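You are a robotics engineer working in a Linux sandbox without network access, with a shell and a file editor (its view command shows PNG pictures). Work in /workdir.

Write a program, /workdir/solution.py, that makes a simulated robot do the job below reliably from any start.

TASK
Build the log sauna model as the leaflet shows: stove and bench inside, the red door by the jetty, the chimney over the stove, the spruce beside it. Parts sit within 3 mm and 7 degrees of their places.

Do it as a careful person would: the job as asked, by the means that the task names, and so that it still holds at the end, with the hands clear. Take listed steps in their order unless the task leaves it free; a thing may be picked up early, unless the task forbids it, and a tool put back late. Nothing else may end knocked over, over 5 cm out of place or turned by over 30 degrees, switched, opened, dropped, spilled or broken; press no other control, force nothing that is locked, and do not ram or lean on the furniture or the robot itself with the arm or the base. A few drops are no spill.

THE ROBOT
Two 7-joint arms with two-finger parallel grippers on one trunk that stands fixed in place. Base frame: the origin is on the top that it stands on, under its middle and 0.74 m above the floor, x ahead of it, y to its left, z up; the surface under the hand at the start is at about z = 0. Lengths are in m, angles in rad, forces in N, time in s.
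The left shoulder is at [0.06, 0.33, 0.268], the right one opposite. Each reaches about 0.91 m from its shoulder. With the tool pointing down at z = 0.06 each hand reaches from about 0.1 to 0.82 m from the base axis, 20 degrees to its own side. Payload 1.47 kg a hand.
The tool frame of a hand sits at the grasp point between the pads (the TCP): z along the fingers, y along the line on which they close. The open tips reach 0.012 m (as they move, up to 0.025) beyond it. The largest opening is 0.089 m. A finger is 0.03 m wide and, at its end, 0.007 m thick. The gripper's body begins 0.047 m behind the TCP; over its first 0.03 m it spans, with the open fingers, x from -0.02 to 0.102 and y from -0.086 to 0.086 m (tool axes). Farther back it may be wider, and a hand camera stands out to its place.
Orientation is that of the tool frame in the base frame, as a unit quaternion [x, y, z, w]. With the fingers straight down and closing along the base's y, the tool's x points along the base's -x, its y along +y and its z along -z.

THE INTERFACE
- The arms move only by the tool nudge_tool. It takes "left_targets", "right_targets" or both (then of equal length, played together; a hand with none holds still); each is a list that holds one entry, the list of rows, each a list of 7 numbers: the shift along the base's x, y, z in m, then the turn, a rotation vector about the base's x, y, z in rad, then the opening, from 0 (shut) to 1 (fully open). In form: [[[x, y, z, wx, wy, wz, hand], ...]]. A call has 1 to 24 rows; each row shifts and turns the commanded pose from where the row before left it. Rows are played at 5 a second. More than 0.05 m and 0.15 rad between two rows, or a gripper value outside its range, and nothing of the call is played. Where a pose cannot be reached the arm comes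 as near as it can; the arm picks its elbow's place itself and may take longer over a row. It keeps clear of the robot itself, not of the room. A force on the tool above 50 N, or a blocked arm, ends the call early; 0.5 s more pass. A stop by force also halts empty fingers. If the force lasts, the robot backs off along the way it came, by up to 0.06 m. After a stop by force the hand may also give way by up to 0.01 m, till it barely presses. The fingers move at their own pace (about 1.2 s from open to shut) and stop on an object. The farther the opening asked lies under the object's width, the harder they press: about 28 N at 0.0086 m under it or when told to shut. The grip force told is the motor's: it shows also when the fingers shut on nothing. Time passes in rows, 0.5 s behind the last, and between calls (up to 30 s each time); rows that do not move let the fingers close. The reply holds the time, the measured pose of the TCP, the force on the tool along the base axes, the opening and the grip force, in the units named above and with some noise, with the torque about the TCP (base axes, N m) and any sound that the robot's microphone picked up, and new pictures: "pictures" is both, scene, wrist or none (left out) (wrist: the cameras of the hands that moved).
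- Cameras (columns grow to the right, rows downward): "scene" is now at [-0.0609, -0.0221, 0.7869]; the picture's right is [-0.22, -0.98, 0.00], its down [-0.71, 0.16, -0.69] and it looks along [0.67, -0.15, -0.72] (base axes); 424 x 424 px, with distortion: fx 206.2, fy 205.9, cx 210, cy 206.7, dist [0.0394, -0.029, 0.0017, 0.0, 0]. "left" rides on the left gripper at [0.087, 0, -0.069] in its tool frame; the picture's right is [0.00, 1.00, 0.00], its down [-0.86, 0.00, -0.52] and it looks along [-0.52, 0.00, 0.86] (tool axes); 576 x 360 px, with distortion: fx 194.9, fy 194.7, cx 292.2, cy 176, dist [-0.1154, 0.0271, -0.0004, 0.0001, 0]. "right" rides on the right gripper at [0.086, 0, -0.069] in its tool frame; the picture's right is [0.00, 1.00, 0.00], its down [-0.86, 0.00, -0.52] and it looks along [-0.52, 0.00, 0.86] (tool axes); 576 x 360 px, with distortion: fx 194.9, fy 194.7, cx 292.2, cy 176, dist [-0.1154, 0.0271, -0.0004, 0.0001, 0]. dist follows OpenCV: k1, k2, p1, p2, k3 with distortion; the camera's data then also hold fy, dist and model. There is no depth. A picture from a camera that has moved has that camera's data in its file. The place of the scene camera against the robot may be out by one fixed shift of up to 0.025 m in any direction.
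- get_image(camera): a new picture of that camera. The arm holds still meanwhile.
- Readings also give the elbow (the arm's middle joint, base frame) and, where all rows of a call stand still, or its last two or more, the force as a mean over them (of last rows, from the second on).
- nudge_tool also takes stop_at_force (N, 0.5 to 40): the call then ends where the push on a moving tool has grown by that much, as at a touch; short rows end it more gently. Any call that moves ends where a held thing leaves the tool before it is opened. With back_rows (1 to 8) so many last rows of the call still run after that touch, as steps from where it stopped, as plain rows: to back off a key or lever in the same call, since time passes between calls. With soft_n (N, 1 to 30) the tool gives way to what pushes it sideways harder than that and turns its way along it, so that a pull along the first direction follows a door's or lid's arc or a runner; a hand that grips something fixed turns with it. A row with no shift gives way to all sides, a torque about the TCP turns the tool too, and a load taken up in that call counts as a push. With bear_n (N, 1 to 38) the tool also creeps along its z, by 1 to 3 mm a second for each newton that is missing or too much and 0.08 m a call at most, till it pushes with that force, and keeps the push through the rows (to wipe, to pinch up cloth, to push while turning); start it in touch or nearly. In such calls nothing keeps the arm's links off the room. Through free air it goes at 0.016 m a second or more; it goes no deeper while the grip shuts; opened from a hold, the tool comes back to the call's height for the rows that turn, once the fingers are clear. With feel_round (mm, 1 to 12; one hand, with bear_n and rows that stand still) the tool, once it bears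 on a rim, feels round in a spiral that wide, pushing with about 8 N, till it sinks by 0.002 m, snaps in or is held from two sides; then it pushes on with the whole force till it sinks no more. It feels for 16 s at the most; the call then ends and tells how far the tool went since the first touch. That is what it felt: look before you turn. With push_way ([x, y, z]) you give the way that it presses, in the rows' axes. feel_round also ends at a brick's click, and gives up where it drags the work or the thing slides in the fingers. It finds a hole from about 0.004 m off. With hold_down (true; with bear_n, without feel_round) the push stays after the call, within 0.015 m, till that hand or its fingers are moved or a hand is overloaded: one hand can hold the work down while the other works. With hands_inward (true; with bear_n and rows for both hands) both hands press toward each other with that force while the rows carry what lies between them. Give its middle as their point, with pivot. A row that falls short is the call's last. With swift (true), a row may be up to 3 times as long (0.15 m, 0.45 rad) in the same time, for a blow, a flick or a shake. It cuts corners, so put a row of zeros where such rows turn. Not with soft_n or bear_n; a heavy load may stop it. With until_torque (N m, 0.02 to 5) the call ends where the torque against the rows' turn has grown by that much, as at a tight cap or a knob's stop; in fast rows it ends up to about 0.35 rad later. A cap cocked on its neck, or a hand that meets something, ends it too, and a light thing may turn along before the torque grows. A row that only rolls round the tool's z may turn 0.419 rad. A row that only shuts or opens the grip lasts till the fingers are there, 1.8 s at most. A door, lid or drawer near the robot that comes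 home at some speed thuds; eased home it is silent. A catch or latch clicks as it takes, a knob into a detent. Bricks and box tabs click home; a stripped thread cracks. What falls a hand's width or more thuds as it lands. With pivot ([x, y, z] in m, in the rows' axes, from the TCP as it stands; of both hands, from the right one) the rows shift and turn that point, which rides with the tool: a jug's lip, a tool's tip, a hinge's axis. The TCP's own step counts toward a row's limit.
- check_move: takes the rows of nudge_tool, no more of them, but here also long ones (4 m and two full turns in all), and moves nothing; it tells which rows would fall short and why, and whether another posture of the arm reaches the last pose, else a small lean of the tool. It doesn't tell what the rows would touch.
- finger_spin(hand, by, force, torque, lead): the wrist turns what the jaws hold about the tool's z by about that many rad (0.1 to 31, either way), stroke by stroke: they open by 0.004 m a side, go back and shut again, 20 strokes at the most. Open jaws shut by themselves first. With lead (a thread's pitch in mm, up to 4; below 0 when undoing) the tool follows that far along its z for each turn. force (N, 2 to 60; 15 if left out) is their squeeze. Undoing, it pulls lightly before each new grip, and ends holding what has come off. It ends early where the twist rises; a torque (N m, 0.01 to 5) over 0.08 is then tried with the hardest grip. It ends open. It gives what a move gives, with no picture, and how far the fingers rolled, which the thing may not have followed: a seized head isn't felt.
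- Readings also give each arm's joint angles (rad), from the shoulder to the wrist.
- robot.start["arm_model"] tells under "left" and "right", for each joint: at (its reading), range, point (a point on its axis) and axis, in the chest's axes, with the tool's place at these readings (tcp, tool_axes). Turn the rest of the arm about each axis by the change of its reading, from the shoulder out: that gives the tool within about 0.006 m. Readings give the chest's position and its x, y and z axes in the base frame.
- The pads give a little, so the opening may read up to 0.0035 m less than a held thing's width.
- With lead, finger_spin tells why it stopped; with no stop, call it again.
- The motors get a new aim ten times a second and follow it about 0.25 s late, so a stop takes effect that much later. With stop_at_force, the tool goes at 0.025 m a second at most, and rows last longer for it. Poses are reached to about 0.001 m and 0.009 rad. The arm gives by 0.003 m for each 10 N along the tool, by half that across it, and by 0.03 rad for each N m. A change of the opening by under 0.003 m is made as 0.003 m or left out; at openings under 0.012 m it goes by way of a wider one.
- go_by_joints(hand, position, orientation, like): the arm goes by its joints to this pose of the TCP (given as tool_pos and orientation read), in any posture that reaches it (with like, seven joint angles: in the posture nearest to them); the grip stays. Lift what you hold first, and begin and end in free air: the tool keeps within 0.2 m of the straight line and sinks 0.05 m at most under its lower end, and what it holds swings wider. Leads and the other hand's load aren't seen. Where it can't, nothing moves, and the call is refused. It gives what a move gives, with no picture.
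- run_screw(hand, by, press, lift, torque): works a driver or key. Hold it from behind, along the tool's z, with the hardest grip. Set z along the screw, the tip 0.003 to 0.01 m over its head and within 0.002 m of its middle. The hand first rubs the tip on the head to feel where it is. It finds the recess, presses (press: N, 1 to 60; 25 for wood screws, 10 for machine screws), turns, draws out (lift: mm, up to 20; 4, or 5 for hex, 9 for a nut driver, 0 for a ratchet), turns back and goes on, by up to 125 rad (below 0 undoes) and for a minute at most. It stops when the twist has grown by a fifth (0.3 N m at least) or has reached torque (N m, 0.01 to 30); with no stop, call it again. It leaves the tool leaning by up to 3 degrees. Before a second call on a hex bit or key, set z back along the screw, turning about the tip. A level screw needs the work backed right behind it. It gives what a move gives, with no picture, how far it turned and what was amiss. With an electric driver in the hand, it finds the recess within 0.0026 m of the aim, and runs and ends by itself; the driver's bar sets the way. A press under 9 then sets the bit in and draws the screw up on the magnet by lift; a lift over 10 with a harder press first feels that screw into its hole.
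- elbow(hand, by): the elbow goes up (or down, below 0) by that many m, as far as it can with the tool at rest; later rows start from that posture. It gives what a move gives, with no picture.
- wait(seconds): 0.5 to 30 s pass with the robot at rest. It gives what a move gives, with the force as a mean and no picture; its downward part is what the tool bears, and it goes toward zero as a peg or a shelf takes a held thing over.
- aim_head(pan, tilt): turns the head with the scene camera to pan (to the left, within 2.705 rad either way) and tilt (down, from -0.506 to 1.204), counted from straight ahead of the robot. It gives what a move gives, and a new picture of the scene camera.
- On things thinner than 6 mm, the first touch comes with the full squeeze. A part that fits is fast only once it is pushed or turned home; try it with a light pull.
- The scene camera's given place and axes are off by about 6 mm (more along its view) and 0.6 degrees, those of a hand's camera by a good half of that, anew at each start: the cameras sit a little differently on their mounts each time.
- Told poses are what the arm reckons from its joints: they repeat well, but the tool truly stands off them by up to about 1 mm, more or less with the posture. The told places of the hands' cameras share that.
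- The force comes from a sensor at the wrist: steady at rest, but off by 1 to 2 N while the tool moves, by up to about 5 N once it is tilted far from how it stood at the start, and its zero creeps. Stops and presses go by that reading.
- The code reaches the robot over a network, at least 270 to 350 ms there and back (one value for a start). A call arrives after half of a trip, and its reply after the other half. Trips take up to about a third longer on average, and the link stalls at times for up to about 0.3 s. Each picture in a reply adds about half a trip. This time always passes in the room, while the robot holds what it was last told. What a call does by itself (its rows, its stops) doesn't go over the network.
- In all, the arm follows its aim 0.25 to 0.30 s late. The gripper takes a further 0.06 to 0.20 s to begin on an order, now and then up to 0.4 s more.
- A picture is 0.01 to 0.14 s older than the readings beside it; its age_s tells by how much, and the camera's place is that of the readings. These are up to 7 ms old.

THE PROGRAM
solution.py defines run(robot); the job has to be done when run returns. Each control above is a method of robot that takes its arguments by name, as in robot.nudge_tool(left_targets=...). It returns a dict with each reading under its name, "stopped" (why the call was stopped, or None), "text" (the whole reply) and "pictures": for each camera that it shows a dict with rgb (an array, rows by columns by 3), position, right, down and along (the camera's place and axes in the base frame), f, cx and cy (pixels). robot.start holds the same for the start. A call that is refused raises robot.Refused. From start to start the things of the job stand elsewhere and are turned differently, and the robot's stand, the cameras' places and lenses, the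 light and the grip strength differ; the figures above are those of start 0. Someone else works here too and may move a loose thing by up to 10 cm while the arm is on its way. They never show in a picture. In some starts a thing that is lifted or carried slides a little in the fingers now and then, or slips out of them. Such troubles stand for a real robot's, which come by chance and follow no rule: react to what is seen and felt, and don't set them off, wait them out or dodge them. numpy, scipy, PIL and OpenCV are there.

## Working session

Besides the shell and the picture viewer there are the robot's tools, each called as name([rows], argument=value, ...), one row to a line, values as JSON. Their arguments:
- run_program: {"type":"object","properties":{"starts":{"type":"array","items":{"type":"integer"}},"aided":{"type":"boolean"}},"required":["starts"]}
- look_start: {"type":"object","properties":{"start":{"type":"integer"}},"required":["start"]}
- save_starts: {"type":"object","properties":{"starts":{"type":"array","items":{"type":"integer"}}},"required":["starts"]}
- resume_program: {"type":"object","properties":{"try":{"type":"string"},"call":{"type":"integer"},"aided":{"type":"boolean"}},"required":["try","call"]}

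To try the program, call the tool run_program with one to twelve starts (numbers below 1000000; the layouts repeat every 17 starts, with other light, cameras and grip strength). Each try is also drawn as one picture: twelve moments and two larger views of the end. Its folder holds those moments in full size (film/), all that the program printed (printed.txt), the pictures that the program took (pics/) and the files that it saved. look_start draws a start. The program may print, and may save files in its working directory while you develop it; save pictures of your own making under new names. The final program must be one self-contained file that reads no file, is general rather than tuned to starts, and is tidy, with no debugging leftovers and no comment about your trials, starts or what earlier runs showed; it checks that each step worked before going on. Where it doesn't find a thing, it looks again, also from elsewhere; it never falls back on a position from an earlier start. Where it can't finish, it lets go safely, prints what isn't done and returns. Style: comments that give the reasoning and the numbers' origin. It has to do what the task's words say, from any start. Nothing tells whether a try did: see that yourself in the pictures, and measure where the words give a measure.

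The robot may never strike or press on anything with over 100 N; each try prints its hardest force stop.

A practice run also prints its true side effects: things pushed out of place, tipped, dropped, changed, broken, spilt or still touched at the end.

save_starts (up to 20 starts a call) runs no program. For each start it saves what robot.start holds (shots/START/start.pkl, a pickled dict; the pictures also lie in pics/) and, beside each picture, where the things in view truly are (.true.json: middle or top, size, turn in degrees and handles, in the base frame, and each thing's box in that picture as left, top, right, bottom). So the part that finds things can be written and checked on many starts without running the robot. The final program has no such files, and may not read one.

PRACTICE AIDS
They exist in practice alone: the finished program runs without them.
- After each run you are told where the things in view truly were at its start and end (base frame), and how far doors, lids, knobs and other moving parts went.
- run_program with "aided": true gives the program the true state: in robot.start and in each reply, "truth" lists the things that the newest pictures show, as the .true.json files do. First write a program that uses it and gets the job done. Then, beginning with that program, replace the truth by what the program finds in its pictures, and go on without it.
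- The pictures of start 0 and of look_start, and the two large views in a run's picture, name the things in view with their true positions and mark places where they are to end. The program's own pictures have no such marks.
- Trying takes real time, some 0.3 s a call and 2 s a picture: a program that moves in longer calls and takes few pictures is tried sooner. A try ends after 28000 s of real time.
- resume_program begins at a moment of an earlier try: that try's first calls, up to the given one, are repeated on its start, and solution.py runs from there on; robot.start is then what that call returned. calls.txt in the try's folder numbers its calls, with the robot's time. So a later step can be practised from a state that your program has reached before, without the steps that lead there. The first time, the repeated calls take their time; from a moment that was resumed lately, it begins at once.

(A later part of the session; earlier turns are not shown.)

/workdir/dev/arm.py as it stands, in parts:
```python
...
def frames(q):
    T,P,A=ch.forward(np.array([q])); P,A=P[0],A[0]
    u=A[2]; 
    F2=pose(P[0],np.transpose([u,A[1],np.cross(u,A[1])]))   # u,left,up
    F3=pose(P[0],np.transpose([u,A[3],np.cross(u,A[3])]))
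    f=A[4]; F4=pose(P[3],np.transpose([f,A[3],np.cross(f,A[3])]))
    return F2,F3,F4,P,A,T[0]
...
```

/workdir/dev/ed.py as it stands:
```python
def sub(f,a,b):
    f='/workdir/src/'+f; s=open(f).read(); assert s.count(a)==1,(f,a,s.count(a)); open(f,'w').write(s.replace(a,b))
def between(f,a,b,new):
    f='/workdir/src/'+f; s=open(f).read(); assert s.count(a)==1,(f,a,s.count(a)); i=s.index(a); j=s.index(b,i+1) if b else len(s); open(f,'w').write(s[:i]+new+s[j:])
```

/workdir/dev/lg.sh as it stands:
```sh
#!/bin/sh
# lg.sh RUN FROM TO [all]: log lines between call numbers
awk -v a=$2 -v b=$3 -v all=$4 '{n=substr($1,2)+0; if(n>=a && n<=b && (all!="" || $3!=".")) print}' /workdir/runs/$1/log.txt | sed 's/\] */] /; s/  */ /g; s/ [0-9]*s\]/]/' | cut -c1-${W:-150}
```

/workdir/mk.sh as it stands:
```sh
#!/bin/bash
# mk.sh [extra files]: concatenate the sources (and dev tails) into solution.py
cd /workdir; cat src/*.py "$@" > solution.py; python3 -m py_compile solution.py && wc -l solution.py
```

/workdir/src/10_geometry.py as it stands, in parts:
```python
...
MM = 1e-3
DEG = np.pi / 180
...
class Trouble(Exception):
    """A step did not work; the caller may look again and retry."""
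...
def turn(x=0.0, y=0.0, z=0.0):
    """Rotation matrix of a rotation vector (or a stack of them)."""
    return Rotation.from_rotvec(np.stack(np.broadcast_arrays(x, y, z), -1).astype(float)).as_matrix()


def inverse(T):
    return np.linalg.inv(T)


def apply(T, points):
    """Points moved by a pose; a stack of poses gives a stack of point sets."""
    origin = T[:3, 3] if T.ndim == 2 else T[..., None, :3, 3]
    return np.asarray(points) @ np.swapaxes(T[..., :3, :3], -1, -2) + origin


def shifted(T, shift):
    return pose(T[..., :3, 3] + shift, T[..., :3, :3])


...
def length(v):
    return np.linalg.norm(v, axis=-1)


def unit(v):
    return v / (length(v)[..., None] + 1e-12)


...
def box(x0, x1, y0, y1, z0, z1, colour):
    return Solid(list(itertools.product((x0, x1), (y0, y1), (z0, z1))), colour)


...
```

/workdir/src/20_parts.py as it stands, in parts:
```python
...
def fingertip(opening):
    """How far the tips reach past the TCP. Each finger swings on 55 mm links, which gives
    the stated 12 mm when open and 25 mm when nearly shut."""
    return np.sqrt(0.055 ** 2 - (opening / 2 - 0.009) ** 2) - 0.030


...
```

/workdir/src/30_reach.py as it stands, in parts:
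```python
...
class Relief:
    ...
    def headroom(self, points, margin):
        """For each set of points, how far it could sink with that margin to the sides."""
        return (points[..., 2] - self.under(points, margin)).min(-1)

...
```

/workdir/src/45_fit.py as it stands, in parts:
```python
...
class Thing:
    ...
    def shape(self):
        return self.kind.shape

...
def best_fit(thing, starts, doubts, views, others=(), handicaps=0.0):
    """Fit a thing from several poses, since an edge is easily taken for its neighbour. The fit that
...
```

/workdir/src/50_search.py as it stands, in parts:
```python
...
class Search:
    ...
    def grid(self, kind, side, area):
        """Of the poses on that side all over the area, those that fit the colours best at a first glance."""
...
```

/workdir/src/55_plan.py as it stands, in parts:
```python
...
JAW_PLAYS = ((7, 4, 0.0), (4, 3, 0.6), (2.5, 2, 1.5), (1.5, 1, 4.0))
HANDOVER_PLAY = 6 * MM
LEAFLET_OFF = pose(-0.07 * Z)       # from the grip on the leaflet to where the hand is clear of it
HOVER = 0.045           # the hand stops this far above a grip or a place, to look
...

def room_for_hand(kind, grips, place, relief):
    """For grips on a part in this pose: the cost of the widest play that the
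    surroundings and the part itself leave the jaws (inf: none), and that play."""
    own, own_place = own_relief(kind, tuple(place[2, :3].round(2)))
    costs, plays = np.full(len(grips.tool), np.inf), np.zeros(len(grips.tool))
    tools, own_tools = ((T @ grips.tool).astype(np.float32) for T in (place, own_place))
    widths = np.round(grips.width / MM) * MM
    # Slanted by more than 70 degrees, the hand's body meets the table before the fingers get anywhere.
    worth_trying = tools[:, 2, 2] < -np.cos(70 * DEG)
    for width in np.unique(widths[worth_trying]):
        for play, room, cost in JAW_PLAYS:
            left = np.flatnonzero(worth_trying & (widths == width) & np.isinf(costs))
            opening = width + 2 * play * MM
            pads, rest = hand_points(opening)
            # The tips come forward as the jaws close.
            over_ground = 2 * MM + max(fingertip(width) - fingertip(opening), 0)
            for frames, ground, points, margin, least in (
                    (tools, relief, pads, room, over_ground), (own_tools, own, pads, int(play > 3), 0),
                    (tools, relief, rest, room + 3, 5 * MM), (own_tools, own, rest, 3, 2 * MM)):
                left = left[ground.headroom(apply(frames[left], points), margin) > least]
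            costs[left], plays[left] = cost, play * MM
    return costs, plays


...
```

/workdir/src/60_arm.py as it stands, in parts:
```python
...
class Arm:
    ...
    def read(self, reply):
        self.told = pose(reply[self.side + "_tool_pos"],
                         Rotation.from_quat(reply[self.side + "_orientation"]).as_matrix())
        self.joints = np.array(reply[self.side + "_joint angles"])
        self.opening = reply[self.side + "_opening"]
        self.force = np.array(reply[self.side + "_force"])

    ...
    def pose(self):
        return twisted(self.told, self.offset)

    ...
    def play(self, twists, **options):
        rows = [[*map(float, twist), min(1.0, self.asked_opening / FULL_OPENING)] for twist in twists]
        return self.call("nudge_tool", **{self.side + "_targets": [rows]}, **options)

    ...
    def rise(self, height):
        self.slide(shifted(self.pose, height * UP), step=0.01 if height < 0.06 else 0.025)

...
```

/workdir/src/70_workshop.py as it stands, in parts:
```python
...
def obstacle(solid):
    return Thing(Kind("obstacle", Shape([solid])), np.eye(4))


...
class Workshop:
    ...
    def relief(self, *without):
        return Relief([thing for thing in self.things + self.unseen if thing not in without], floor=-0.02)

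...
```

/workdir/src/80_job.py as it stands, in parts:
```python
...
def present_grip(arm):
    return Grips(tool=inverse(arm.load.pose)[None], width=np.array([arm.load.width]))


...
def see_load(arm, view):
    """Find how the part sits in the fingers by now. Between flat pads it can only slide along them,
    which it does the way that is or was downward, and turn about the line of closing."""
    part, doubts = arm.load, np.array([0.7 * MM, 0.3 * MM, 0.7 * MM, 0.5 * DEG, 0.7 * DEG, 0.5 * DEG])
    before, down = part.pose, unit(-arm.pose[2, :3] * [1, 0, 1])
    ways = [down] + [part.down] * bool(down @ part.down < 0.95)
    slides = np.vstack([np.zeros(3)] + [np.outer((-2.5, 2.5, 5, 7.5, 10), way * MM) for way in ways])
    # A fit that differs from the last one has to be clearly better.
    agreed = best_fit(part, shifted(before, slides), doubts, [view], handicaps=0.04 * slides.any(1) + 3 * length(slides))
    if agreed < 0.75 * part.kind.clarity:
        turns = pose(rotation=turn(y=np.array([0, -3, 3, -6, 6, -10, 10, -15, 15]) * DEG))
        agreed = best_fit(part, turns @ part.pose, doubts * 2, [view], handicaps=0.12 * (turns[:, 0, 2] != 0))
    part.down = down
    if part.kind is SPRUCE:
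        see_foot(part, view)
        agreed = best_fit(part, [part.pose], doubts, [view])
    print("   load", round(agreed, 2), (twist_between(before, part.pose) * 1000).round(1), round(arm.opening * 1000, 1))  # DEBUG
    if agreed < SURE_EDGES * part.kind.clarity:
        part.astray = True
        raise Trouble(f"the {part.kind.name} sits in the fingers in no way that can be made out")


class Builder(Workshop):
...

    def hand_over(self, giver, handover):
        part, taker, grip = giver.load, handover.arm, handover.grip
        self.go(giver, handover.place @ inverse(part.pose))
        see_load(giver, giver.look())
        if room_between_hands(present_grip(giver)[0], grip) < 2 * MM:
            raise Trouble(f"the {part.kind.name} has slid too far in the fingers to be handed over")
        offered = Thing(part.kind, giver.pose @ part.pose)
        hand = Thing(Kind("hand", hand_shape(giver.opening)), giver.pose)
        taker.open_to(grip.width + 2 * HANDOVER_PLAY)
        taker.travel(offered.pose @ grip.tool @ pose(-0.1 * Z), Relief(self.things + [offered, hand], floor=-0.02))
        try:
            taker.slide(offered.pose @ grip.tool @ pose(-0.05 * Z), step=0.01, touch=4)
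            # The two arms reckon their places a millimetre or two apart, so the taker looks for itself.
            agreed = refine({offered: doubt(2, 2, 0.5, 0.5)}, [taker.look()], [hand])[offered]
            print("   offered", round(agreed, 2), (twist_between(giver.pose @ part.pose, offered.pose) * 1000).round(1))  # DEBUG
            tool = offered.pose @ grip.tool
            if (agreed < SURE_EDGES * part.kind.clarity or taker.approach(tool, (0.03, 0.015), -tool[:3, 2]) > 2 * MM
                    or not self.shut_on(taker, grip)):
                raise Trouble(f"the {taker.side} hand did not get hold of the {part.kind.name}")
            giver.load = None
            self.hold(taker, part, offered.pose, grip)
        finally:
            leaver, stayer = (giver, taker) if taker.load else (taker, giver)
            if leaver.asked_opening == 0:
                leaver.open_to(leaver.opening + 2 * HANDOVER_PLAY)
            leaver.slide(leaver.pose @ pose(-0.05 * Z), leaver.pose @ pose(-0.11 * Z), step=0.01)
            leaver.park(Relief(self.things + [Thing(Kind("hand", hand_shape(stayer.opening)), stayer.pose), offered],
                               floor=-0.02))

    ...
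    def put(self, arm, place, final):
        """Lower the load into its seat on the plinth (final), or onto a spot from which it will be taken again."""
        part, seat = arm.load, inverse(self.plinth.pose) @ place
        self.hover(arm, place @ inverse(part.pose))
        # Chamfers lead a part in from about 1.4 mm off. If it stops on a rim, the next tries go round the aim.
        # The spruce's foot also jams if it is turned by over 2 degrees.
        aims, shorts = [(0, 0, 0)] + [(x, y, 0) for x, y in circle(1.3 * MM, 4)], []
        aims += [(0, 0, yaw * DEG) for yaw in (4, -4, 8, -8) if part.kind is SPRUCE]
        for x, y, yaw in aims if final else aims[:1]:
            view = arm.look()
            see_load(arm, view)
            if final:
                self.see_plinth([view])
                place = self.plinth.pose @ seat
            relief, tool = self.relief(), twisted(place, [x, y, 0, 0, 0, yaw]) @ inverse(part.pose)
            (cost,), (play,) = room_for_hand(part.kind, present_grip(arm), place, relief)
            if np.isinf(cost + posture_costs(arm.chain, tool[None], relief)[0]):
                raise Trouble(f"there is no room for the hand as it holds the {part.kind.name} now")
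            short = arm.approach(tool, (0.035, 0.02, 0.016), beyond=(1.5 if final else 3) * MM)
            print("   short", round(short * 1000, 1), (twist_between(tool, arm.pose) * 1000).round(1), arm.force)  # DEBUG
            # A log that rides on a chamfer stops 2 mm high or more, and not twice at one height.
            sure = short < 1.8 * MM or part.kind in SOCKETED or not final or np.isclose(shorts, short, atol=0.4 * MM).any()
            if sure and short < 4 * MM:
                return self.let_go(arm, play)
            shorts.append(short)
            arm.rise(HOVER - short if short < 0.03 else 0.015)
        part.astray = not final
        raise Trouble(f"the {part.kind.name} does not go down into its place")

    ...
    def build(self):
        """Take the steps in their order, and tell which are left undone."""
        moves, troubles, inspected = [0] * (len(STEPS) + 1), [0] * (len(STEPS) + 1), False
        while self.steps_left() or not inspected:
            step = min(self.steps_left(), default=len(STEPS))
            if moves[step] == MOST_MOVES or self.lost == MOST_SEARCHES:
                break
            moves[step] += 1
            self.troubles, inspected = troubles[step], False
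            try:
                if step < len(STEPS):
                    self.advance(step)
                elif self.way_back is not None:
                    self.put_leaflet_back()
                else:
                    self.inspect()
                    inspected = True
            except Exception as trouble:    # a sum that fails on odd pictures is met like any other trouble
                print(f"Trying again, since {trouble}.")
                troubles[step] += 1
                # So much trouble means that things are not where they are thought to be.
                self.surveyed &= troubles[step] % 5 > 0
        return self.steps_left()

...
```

```bash
cd /workdir && python3 - <<'E'
exec(open('/workdir/dev/ed.py').read())
between('80_job.py','    before, down = part.pose, unit(','    part.down = down\n','''    before, down = part.pose, unit(-arm.pose[2, :3] * [1, 0, 1])
    ways = [down] + [part.down] * bool(down @ part.down < 0.95)
    slides = MM * np.vstack([0 * X, 2.5 * X, -2.5 * X] + [np.outer((-2.5, 2.5, 5, 7.5, 10), way) for way in ways])
    # A fit that differs from the last one has to be clearly better.
    agreed = best_fit(part, shifted(before, slides), doubts, [view], handicaps=0.04 * slides.any(1) + 3 * length(slides))
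    if agreed < max(0.6, 0.75 * part.kind.clarity):
        angles, shifts = (grid.ravel() for grid in np.meshgrid(np.array([0, -3, 3, -6, 6, -10, 10, -15, 15]) * DEG, (0, -2, 2)))
        pinch = pose((fingertip(arm.opening) - 8 * MM) * Z)
        starts = pinch @ pose(np.outer(shifts * MM, X), turn(y=angles)) @ inverse(pinch) @ part.pose
        agreed = best_fit(part, starts, doubts * 1.5, [view], handicaps=0.05 * (shifts != 0) + 0.08 * (angles != 0))
''')
sub('55_plan.py','''def room_for_hand(kind, grips, place, relief):
    """For grips on a part in this pose: the cost of the widest play that the
    surroundings and the part itself leave the jaws (inf: none), and that play."""
''','''def room_for_hand(kind, grips, place, relief, plays_to_try=JAW_PLAYS):
    """For grips on a part in this pose: the cost of the widest play that the
    surroundings and the part itself leave the jaws (inf: none), and that play."""
''')
sub('55_plan.py','for play, room, cost in JAW_PLAYS:','for play, room, cost in plays_to_try:')
sub('55_plan.py','''                left = left[ground.headroom(apply(frames[left], points), margin) > least]
            costs[left], plays[left] = cost, play * MM
''','''                left = left[ground.headroom(apply(frames[left], points), margin) > (least if room else least / 3)]
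            # A part that sits a little askew in the fingers swings the hand's body out by much more.
            cramped = relief.headroom(apply(tools[left], rest), 13) < 12 * MM
            costs[left], plays[left] = cost + 1.5 * cramped, play * MM
''')
sub('55_plan.py','''HANDOVER_PLAY =''','''# A plan that is under way is not given up for the last millimetre: the hand stops at a touch.
LAST_PLAYS = (*JAW_PLAYS, (1.5, 0, 8.0))
HANDOVER_PLAY =''')
sub('80_job.py','room_for_hand(part.kind, present_grip(arm), place, relief)','room_for_hand(part.kind, present_grip(arm), place, relief, LAST_PLAYS)')
sub('80_job.py','''beyond=(1.5 if final else 3) * MM)''','''beyond=(1.5 if final else 6) * MM)''')
sub('80_job.py','''            # A log that rides on a chamfer''','''            if short < -4.5 * MM:
                x, y, _ = apply(place, part.shape.middle) / MM
                self.unseen.append(obstacle(box(x - 40, x + 40, y - 40, y + 40, 0, 25, "white")))
                arm.rise(HOVER)
                raise Trouble(f"there is nothing under the {part.kind.name} where it was to be set down")
            # A log that rides on a chamfer''')
E
./mk.sh; W=170 dev/lg.sh 020_start46 60 330 | grep -v "way \|let go\|plinth \|load \|== step" | sed 's/final/f/; s/handover/h/; s/Trying again, since/T:/' | head -48
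```

```text
2344 solution.py
[63] leaflet leaflet [243, -528, 130] yaw 3 tilt 0 s0.45
[63] slide_leaflet to leaflet [196, -718, 130] yaw -10 tilt 0 s0.00
[83] leaflet leaflet [184, -712, 130] yaw -11 tilt 0 s0.45
[83] drag right stove [713, -897, 11] yaw -174 tilt 90 s0.60 50 to stove [673, -833, 11] yaw 150 tilt 90 s0.00
[86] confirm True stove [713, -897, 11] yaw -174 tilt 90 s0.60 [ 0.8 -0.4 0.1 0. 0.2 43.9] 0
[92] examine stove [672, -832, 8] yaw 72 tilt 90 s0.60
[105] confirm False stove [672, -832, 8] yaw 72 tilt 90 s0.00 [0. 0. 0. 0. 0. 0.] 0
[105] note examine stove [702, -871, 11] yaw -71 tilt 90 s0.42
[105] take right stove [702, -871, 11] yaw -71 tilt 90 s0.42 cost 18.8 f False h False slant [45, 45] grip [-20. -6. 17.] w 35
[109] confirm True stove [703, -871, 11] yaw -70 tilt 90 s0.58 [ 0.3 -0.3 -0.2 -0. -0.1 -2.9] 0
[114] examine stove [703, -871, 11] yaw -70 tilt 90 s0.58
[127] confirm True stove [701, -871, 11] yaw 15 tilt 90 s0.33 [-1.3 0.2 0. 3. -1.4 7.7] 0
[127] note examine stove [706, -870, 11] yaw 75 tilt 90 s0.51
[127] T: the fingers did not get hold of the stove.
[127] take right stove [706, -870, 11] yaw 75 tilt 90 s0.51 cost 19.3 f False h False slant [45, 45] grip [-23. 9. 17.] w 35
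[131] confirm True stove [706, -870, 11] yaw 98 tilt 90 s0.66 [-0. 0.3 0.2 0.1 0.3 2.3] 0
[148] short -0.7 [ 0.3 0.4 -0.7 -0.6 -3.7 2.4] [-0.3 0.3 0.5]
[152] take right stove [486, -32, 10] yaw 2 tilt 90 s0.96 cost 6.5 f True h False slant [45, 45] grip [-21. -0. 46.] w 22
[156] confirm True stove [486, -31, 11] yaw -0 tilt 90 s0.46 [-0.2 0.4 0.5 -0.2 -0.8 1.2] 0
[173] short 8.0 [ 0.2 -0.4 8. -3.6 -0.5 0.5] [-0.4 0.2 0.5]
[179] short -1.0 [ 0.2 -0. -1. -1.2 0.4 -0.9] [ 0.3 -1.2 -0.1]
[183] take right bench [627, -781, 25] yaw -54 tilt 0 s0.83 cost 2.5 f True h False slant [0, 0] grip [ -6. -10. 47.] w 14
[183] take right bench [627, -781, 25] yaw -54 tilt 0 s0.83 cost 2.5 f True h False slant [0, 0] grip [ -6. -10. 47.] w 14
[183] take right bench [627, -781, 25] yaw -54 tilt 0 s0.83 cost 2.6 f True h False slant [15, 15] grip [-6. -9. 50.] w 14
[188] confirm False bench [627, -781, 25] yaw -54 tilt 0 s0.00 [0. 0. 0. 0. 0. 0.] 0
[188] examine bench [627, -781, 25] yaw -54 tilt 0 s0.00
[196] confirm False bench [627, -781, 25] yaw -54 tilt 0 s0.00 [0. 0. 0. 0. 0. 0.] 0
[196] find_near bench [ 627. -781. 25.]
[203] note find_near bench [549, -792, 25] yaw -55 tilt 0 s0.72
[203] T: the bench did not show where it had been seen.
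[203] take right bench [549, -792, 25] yaw -55 tilt 0 s0.72 cost 1.9 f True h False slant [0, 0] grip [-6. 0. 47.] w 14
[206] confirm True bench [549, -792, 25] yaw -55 tilt 0 s0.83 [ 0.1 0.2 0.7 -1.2 0.7 5.4] 0
[221] short 0.3 [ 0.5 -0.1 0.3 4. 0.9 2.8] [-0.6 0.2 0.5]
[225] take right door log [656, -225, 18] yaw 88 tilt 1 s0.67 cost 2.1 f True h False slant [1, 0] grip [-10. -0. 23.] w 16
[229] confirm True door log [656, -225, 19] yaw 88 tilt 1 s0.83 [-0.2 -0.1 0.6 0.2 -0.2 -1.7] 0.75
[244] short -0.1 [ 0.4 -0. -0.1 -0.7 -1.6 -2.1] [-0.9 0.6 0.3]
[248] take right long log [612, -223, 18] yaw 88 tilt 0 s0.78 cost 1.4 f True h False slant [0, 0] grip [ 0. -0. 19.] w 14
[252] confirm True long log [612, -224, 19] yaw 88 tilt 0 s0.88 [ 0.2 -0.2 0.7 -0.3 0. 1. ] -0.7
[267] short 0.2 [-0.2 -0.4 0.2 1.8 -0.2 -0.7] [-0.7 0.1 0.4]
[271] take right short log [605, -675, 18] yaw 90 tilt 0 s0.74 cost 5.0 f True h False slant [15, 15] grip [-19. -0. 31.] w 14
[275] confirm True short log [604, -675, 18] yaw 90 tilt 0 s0.82 [-1.2 0.3 -0. -0. 0.1 5.9] 0
[290] short 0.5 [ 0.8 0.4 0.5 -0.1 1.3 -6. ] [-0.6 0. 0.8]
[294] take right short log [514, -675, 19] yaw 90 tilt 0 s0.71 cost 3.8 f True h False slant [15, 15] grip [18. -0. 28.] w 14
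[297] confirm True short log [512, -675, 19] yaw 90 tilt 0 s0.85 [-1.3 -0.2 -0.1 -0.5 0.2 6.8] 0
[313] short 0.1 [-0.1 -0. 0.1 3.4 -0.8 2.5] [-0.3 -0.3 0.5]
[317] take right door log [480, -218, 19] yaw 88 tilt 0 s0.62 cost 1.4 f True h False slant [0, 0] grip [ 0. -0. 19.] w 16
[320] confirm True door log [480, -219, 19] yaw 88 tilt 0 s0.86 [ 0. -0.2 0.4 -0.7 0.2 1. ] 0.73
```

```bash
cd /workdir && wc -l src/*.py && ls runs | tail -12
```

```text
04:00 done: legs travel, room_to_robot, distrust, leaflet grip (camera down, flipped wrist), see_load/see_foot/see_plinth via best_fit, seats_near, text order, exception guard (dev prints BUG), MOST_SEARCHES
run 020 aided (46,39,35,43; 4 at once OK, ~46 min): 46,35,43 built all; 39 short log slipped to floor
   208 src/10_geometry.py
   247 src/20_parts.py
   160 src/30_reach.py
   121 src/40_camera.py
   154 src/45_fit.py
   287 src/50_search.py
   331 src/55_plan.py
   166 src/60_arm.py
   270 src/70_workshop.py
   400 src/80_job.py
  2344 total
015_start29
016_start29
017_start23
017_start33
018_start33
019_start22
019_start29
019_start33
020_start35
020_start39
020_start43
020_start46
```

```bash
cd /workdir && W=170 dev/lg.sh 020_start46 325 420 | head -120
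```

```text
[327] load 0.97 [ 0. -0. 0.1 0.1 0.6 2. ] 16.3
[327] way r [ 0.25 0.12 0. 2.36 -0. 0.66 1.87] [-0.17 0.31 -0.03 1.92 0.01 0.91 -0.24]
[331] load 0.96 [-0. 0. 0.1 0.3 -1.3 -0.3] 16.3
[331] plinth 0.94 [-0.1 0.3 0. 0. 0. -0.3]
[335] short -0.1 [-0.2 -0.1 -0.1 -2.8 -0.9 3.4] [-0.3 0.1 0.7]
[339] let go 0.93 [ 0.1 0.2 0.3 2.6 -2.2 1.6]
[339] == step 7 long log 0
[339] take right long log [524, -220, 19] yaw 88 tilt 0 s0.73 cost 1.4 final True handover False slant [0, 0] grip [ 0. -0. 19.] w 14
[339] way r [-0.14 0.34 -0.05 1.94 0.02 0.86 -0.25] [0.23 0.18 0. 2.18 0. 0.78 1.84]
[342] confirm True long log [524, -220, 19] yaw 88 tilt 0 s0.87 [ 0.3 0. 0.3 -0.6 -0.2 -0. ] -0.67
[349] load 0.96 [ 0. -0.1 -0.1 -0.3 0.3 1.3] 13.9
[349] way r [ 0.23 0.24 -0. 2.2 -0. 0.71 1.83] [-0.22 0.39 -0.13 1.81 0.06 0.95 -0.42]
[353] load 0.94 [-0.1 0. 0.1 0.8 -0.9 0.4] 13.9
[353] plinth 0.97 [ 0.3 -0. 0. 0. 0. -0. ]
[357] short 0.2 [ 0.3 -0.1 0.2 -1.8 -3.6 -6.1] [-0.4 -0.1 1.4]
[361] let go 0.96 [-0.1 0.1 0.2 1. -0.2 2.9]
[361] == step 8 short log 0
[361] take right short log [560, -675, 18] yaw 90 tilt 1 s0.67 cost 1.3 final True handover False slant [1, 0] grip [ 0. -0. 18.] w 14
[361] way r [-0.23 0.42 -0.12 1.83 0.07 0.89 -0.42] [-0.35 0.6 -0.32 1.59 0.22 0.98 0.83]
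[364] confirm True short log [559, -675, 19] yaw 90 tilt 1 s0.88 [-0.9 -0.1 0.5 -1.2 0.3 6.4] 0
[371] load 0.96 [-0. -0.1 -0.2 -0.7 0.8 0.9] 13.9
[371] way r [-0.35 0.64 -0.33 1.61 0.25 0.93 0.8 ] [-0.19 0.54 -0.06 1.58 0.03 1.03 -1.86]
[376] load 0.89 [ 0.1 -0.1 -0.1 -0.5 -0.1 1.4] 13.9
[376] plinth 0.96 [-0.4 0.1 -0. -0. -0. 1.2]
[380] short 0.3 [ 0.4 0.1 0.3 -1.7 -1.9 3.8] [-1.2 0.5 3.6]
[384] let go 0.93 [ 0.3 -0.3 -0.2 -0.7 3. 2. ]
[384] == step 9 short log 0
[384] drag right short log [709, -727, 7] yaw 76 tilt 90 s0.68 20 to short log [677, -679, 7] yaw 103 tilt 90 s0.00
[384] way r [-0.23 0.56 -0.01 1.59 0. 1. -1.86] [-0.39 1.01 -0.24 0.97 0.03 0.87 0.55]
[387] confirm True short log [709, -727, 7] yaw 76 tilt 90 s0.74 [ 0.5 0.1 0.2 -0.5 -0.4 0.8] 0
[393] examine short log [677, -679, 8] yaw 103 tilt 90 s0.74
[394] way r [-0.46 0.78 -0.06 1.47 0.04 0.55 0.05] [-0.39 0.93 -0.27 1.02 0.23 1.22 -0.63]
[398] way r [-0.4 0.95 -0.25 1.03 0.22 1.18 -0.63] [-0.32 0.7 -0.24 1.43 0.22 0.73 2.52]
[402] way r [-0.3 0.77 -0.26 1.44 0.27 0.66 2.48] [-0.38 1.05 -0.23 0.78 0.21 1.32 1.41]
[406] confirm False short log [677, -679, 8] yaw 103 tilt 90 s0.05 [0. 0. 0. 0. 0. 0.] 0
[406] note examine short log [690, -690, 7] yaw 91 tilt 90 s0.69
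[406] == step 9 short log 0
[407] way r [-0.39 1.06 -0.22 0.82 0.2 1.28 1.41] [ 0. -0.05 -1. 1.77 0. 1.44 0. ]
[410] way l [-0.1 -0.04 -0.91 1.77 0.02 1.44 -0.01] [ 0.59 0.55 0.55 1.1 -0.36 1.44 0.63]
[413] way l [ 0.61 0.55 0.52 1.09 -0.35 1.44 0.62] [ 0.77 1.27 0.59 0.72 -0.74 0.68 0.08]
[416] way l [ 0.78 1.25 0.56 0.76 -0.72 0.66 0.09] [ 0.72 1.16 0.58 0.84 -0.69 0.67 -0.72]
[419] way l [ 0.72 1.16 0.57 0.84 -0.69 0.67 -0.72] [ 0.65 1.19 0.6 0.99 -1.24 0.28 -2.59]
```

```bash
cd /workdir && W=190 dev/lg.sh 020_start46 420 700 | grep -v '\] way ' | head -120
```

```text
[422] calibrated left [-0.511 5.811 1.617 -0.868 0.546 -0.998] plinth [565, -459, 15] yaw -178 tilt 0 s0.00
[422] == step 9 short log 0
[422] take right short log [690, -690, 7] yaw 91 tilt 90 s0.69 cost 27.1 final True handover True slant [15, 60] grip [ 6. 24. -0.] w 20
[429] confirm True short log [690, -689, 7] yaw 90 tilt 90 s0.70 [-0.6 0.3 0.2 1.4 -0.6 -3.7] 0
[434] examine short log [690, -689, 7] yaw 90 tilt 90 s0.70
[447] confirm True short log [690, -690, 7] yaw 91 tilt 90 s0.72 [ 0.5 -0.2 -0.1 -0.8 -1.9 7.1] 0
[447] note examine short log [690, -690, 7] yaw 91 tilt 90 s0.72
[447] Trying again, since the fingers did not get hold of the short log.
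[447] == step 9 short log 1
[447] take right short log [690, -690, 7] yaw 91 tilt 90 s0.72 cost 27.0 final True handover True slant [15, 60] grip [-4. 24. -0.] w 20
[451] confirm True short log [690, -689, 7] yaw 91 tilt 90 s0.69 [-0.2 0.5 0.4 1.1 -0.8 -3.1] 0
[456] examine short log [690, -689, 7] yaw 91 tilt 90 s0.69
[469] confirm True short log [690, -690, 7] yaw 91 tilt 89 s0.62 [ 0.2 -0.6 -0.7 1. -4. -1.2] 0
[469] note examine short log [690, -690, 7] yaw 91 tilt 90 s0.62
[469] Trying again, since the fingers did not get hold of the short log.
[469] == step 9 short log 2
[469] take right short log [690, -690, 7] yaw 91 tilt 90 s0.62 cost 27.3 final True handover True slant [15, 60] grip [ 7. -26. -0.] w 20
[473] confirm True short log [689, -690, 6] yaw 90 tilt 90 s0.63 [-1. -0. -0. 0.4 0.1 -8.7] 0
[478] examine short log [689, -690, 6] yaw 90 tilt 90 s0.63
[491] confirm True short log [690, -690, 7] yaw 91 tilt 90 s0.66 [ 1. 0.1 0.3 -2.8 -3.6 7. ] 0
[491] note examine short log [690, -690, 7] yaw 91 tilt 90 s0.67
[491] Trying again, since the fingers did not get hold of the short log.
[491] == step 9 short log 3
[491] take right short log [690, -690, 7] yaw 91 tilt 90 s0.67 cost 27.2 final True handover True slant [15, 60] grip [ 6. 24. -0.] w 20
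[495] confirm True short log [689, -689, 7] yaw 90 tilt 90 s0.65 [-1. 0.1 0. 1.2 -0.1 -9.2] 0
[500] examine short log [689, -689, 7] yaw 90 tilt 90 s0.65
[513] confirm True short log [689, -690, 7] yaw 90 tilt 90 s0.54 [-0. -0.2 -0.2 -1.6 1.2 4.5] 0
[513] note examine short log [690, -690, 6] yaw 91 tilt 90 s0.59
[513] Trying again, since the fingers did not get hold of the short log.
[513] == step 9 short log 4
[513] take right short log [690, -690, 6] yaw 91 tilt 90 s0.59 cost 27.9 final True handover True slant [15, 60] grip [ -7. -26. -0.] w 20
[517] confirm True short log [689, -690, 7] yaw -90 tilt 90 s0.63 [-0.6 0.1 0.2 0.7 0.1 -7. ] 0
[522] examine short log [689, -690, 7] yaw -90 tilt 90 s0.63
[535] confirm True short log [689, -689, 7] yaw -89 tilt 90 s0.44 [-0.4 0.2 0.7 4.7 0.9 14.7] 0
[535] note examine short log [690, -690, 7] yaw 91 tilt 90 s0.57
[535] Trying again, since the fingers did not get hold of the short log.
[535] == step 9 short log 5
[541] sweep; missing 0 []
[559] table [478, -387, 0] yaw 0 tilt 0 s0.00 0
[559] leaflet [184, -714, 130] yaw -11 tilt 0 s0.46 0
[559] narrow tray [522, -218, 4] yaw 178 tilt 0 s0.58 0
[559] wide tray [521, -753, 4] yaw 91 tilt 0 s0.30 0
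[559] plinth [562, -457, 15] yaw -178 tilt 0 s0.00 0
[559] stove [551, -475, 29] yaw 2 tilt 0 s0.81 0
[559] bench [618, -472, 29] yaw -178 tilt 0 s0.89 0
[559] door log [584, -432, 31] yaw 2 tilt 0 s0.92 0.75
[559] long log [586, -516, 31] yaw -178 tilt 0 s0.91 -0.7
[559] short log [647, -471, 41] yaw 92 tilt 0 s0.95 0
[559] short log [523, -476, 41] yaw -88 tilt 0 s0.89 0
[559] door log [584, -432, 51] yaw -178 tilt 0 s0.93 0.73
[559] long log [587, -516, 51] yaw -178 tilt 0 s0.96 -0.67
[559] short log [648, -472, 61] yaw -87 tilt 0 s0.93 0
[559] roof [456, -888, 39] yaw -148 tilt 5 s0.29 0
[559] long log [436, -217, 19] yaw 88 tilt 0 s0.74 -0.61
[559] door log [568, -222, 18] yaw 88 tilt 0 s0.61 0.62
[559] gable [465, -675, 30] yaw 91 tilt 0 s0.79 0
[559] short log [689, -689, 7] yaw 91 tilt 90 s0.71 0
[559] gable [360, -598, 10] yaw 77 tilt 94 s0.34 0
[559] spruce [386, -186, 41] yaw 35 tilt 0 s0.47 0
[559] chimney [381, -276, 30] yaw -66 tilt 0 s0.72 0
[559] examine roof [456, -888, 39] yaw -148 tilt 5 s0.29
[569] confirm True roof [456, -889, 38] yaw -148 tilt 5 s0.43 [-0.1 -0.3 -0.6 1.3 0. -1.5] 0
[569] note examine roof [456, -889, 38] yaw -148 tilt 5 s0.44
[569] examine gable [360, -598, 10] yaw 77 tilt 94 s0.34
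[578] confirm False gable [360, -598, 10] yaw 77 tilt 94 s0.39 [0. 0. 0. 0. 0. 0.] 0
[578] note examine gable [359, -599, 12] yaw 76 tilt 94 s0.45
[578] examine spruce [386, -186, 41] yaw 35 tilt 0 s0.47
[589] confirm True spruce [387, -186, 43] yaw 27 tilt 0 s0.32 [ 0.5 -0.4 1.7 -0.7 -0.6 -139.8] 0
[589] note examine spruce [387, -187, 43] yaw 23 tilt 0 s0.33
[589] drag right short log [689, -689, 7] yaw 91 tilt 90 s0.71 10 to short log [713, -673, 7] yaw 91 tilt 90 s0.00
[595] confirm True short log [690, -690, 7] yaw 91 tilt 90 s0.53 [ 0.8 -0.2 0.6 -0.1 -0.7 12.6] 0
[601] examine short log [713, -675, 10] yaw 91 tilt 90 s0.53
[614] confirm True short log [713, -672, 7] yaw 90 tilt 90 s0.74 [ -0.1 3.2 -3.2 5.2 -0.6 -10.2] 0
[614] note examine short log [713, -672, 7] yaw 90 tilt 90 s0.74
[614] == step 9 short log 5
[614] take right short log [713, -672, 7] yaw 90 tilt 90 s0.74 cost 26.8 final True handover True slant [15, 60] grip [ 6. 24. -0.] w 20
[618] confirm True short log [713, -672, 7] yaw 91 tilt 90 s0.84 [-0.1 0.2 0. -0.5 -0. 1.6] 0
[625] load 0.95 [ 0.2 0. 0.3 0.6 -3.1 1.5] 19.7
[629] load 0.96 [ 0.1 0.1 -0. 2.6 -0.5 -1. ] 19.7
[634] offered 0.93 [ 0.8 -1.3 0.6 -4.1 -2.8 3.5]
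[645] load 0.96 [ 0. 0.1 0.4 3.7 -4.1 -1. ] 13.9
[645] plinth 0.97 [ 3.1 -1.6 0. 0. 0. 2. ]
[649] short 0.7 [ 0.4 -0.2 0.7 -6.5 -0.4 -1.9] [-1. 0.7 2.7]
[653] let go 0.92 [ 0.1 -0.2 -0. 2.4 -5.2 5.7]
[653] == step 10 door log 0
[653] take right door log [568, -222, 18] yaw 88 tilt 0 s0.61 cost 4.4 final True handover False slant [0, 0] grip [ 0. -0. 19.] w 16
[661] confirm True door log [568, -222, 19] yaw 88 tilt 0 s0.88 [ 0.2 -0.2 0.4 -0.4 0.2 0.4] 0.73
[668] load 0.95 [ 0.1 -0.2 -0.2 -1.6 -0.9 1.5] 16.3
[672] load 0.95 [ 0. 0. 0. -0.6 0.1 0.3] 16.3
[672] plinth 0.96 [-2.4 1.7 0. 0. 0. -1.7]
[676] short -0.0 [ 0.4 -0. -0. 0.4 -1.5 0.3] [-0.6 0.1 2.8]
[680] let go 0.92 [-0.1 -0.4 -0.2 1.1 4.1 1.3]
[680] == step 11 long log 0
[680] take right long log [436, -217, 19] yaw 88 tilt 0 s0.74 cost 1.4 final True handover False slant [0, 0] grip [ 0. -0. 19.] w 14
[683] confirm True long log [436, -217, 19] yaw 88 tilt 0 s0.80 [-0.2 -0.3 -0.1 -0.2 -0.1 0.2] -0.68
[690] load 0.96 [ 0.2 -0. -0.1 0.5 1.6 1.5] 13.9
[694] load 0.96 [ 0. 0. -0.1 0.7 -1.4 -0.6] 13.9
[694] plinth 0.97 [ 0. 0.1 -0. -0. 0. -0.8]
[698] short 0.1 [ 0.2 -0.9 0.1 -1.9 0.4 -1.3] [-0.1 -0.2 2. ]
```

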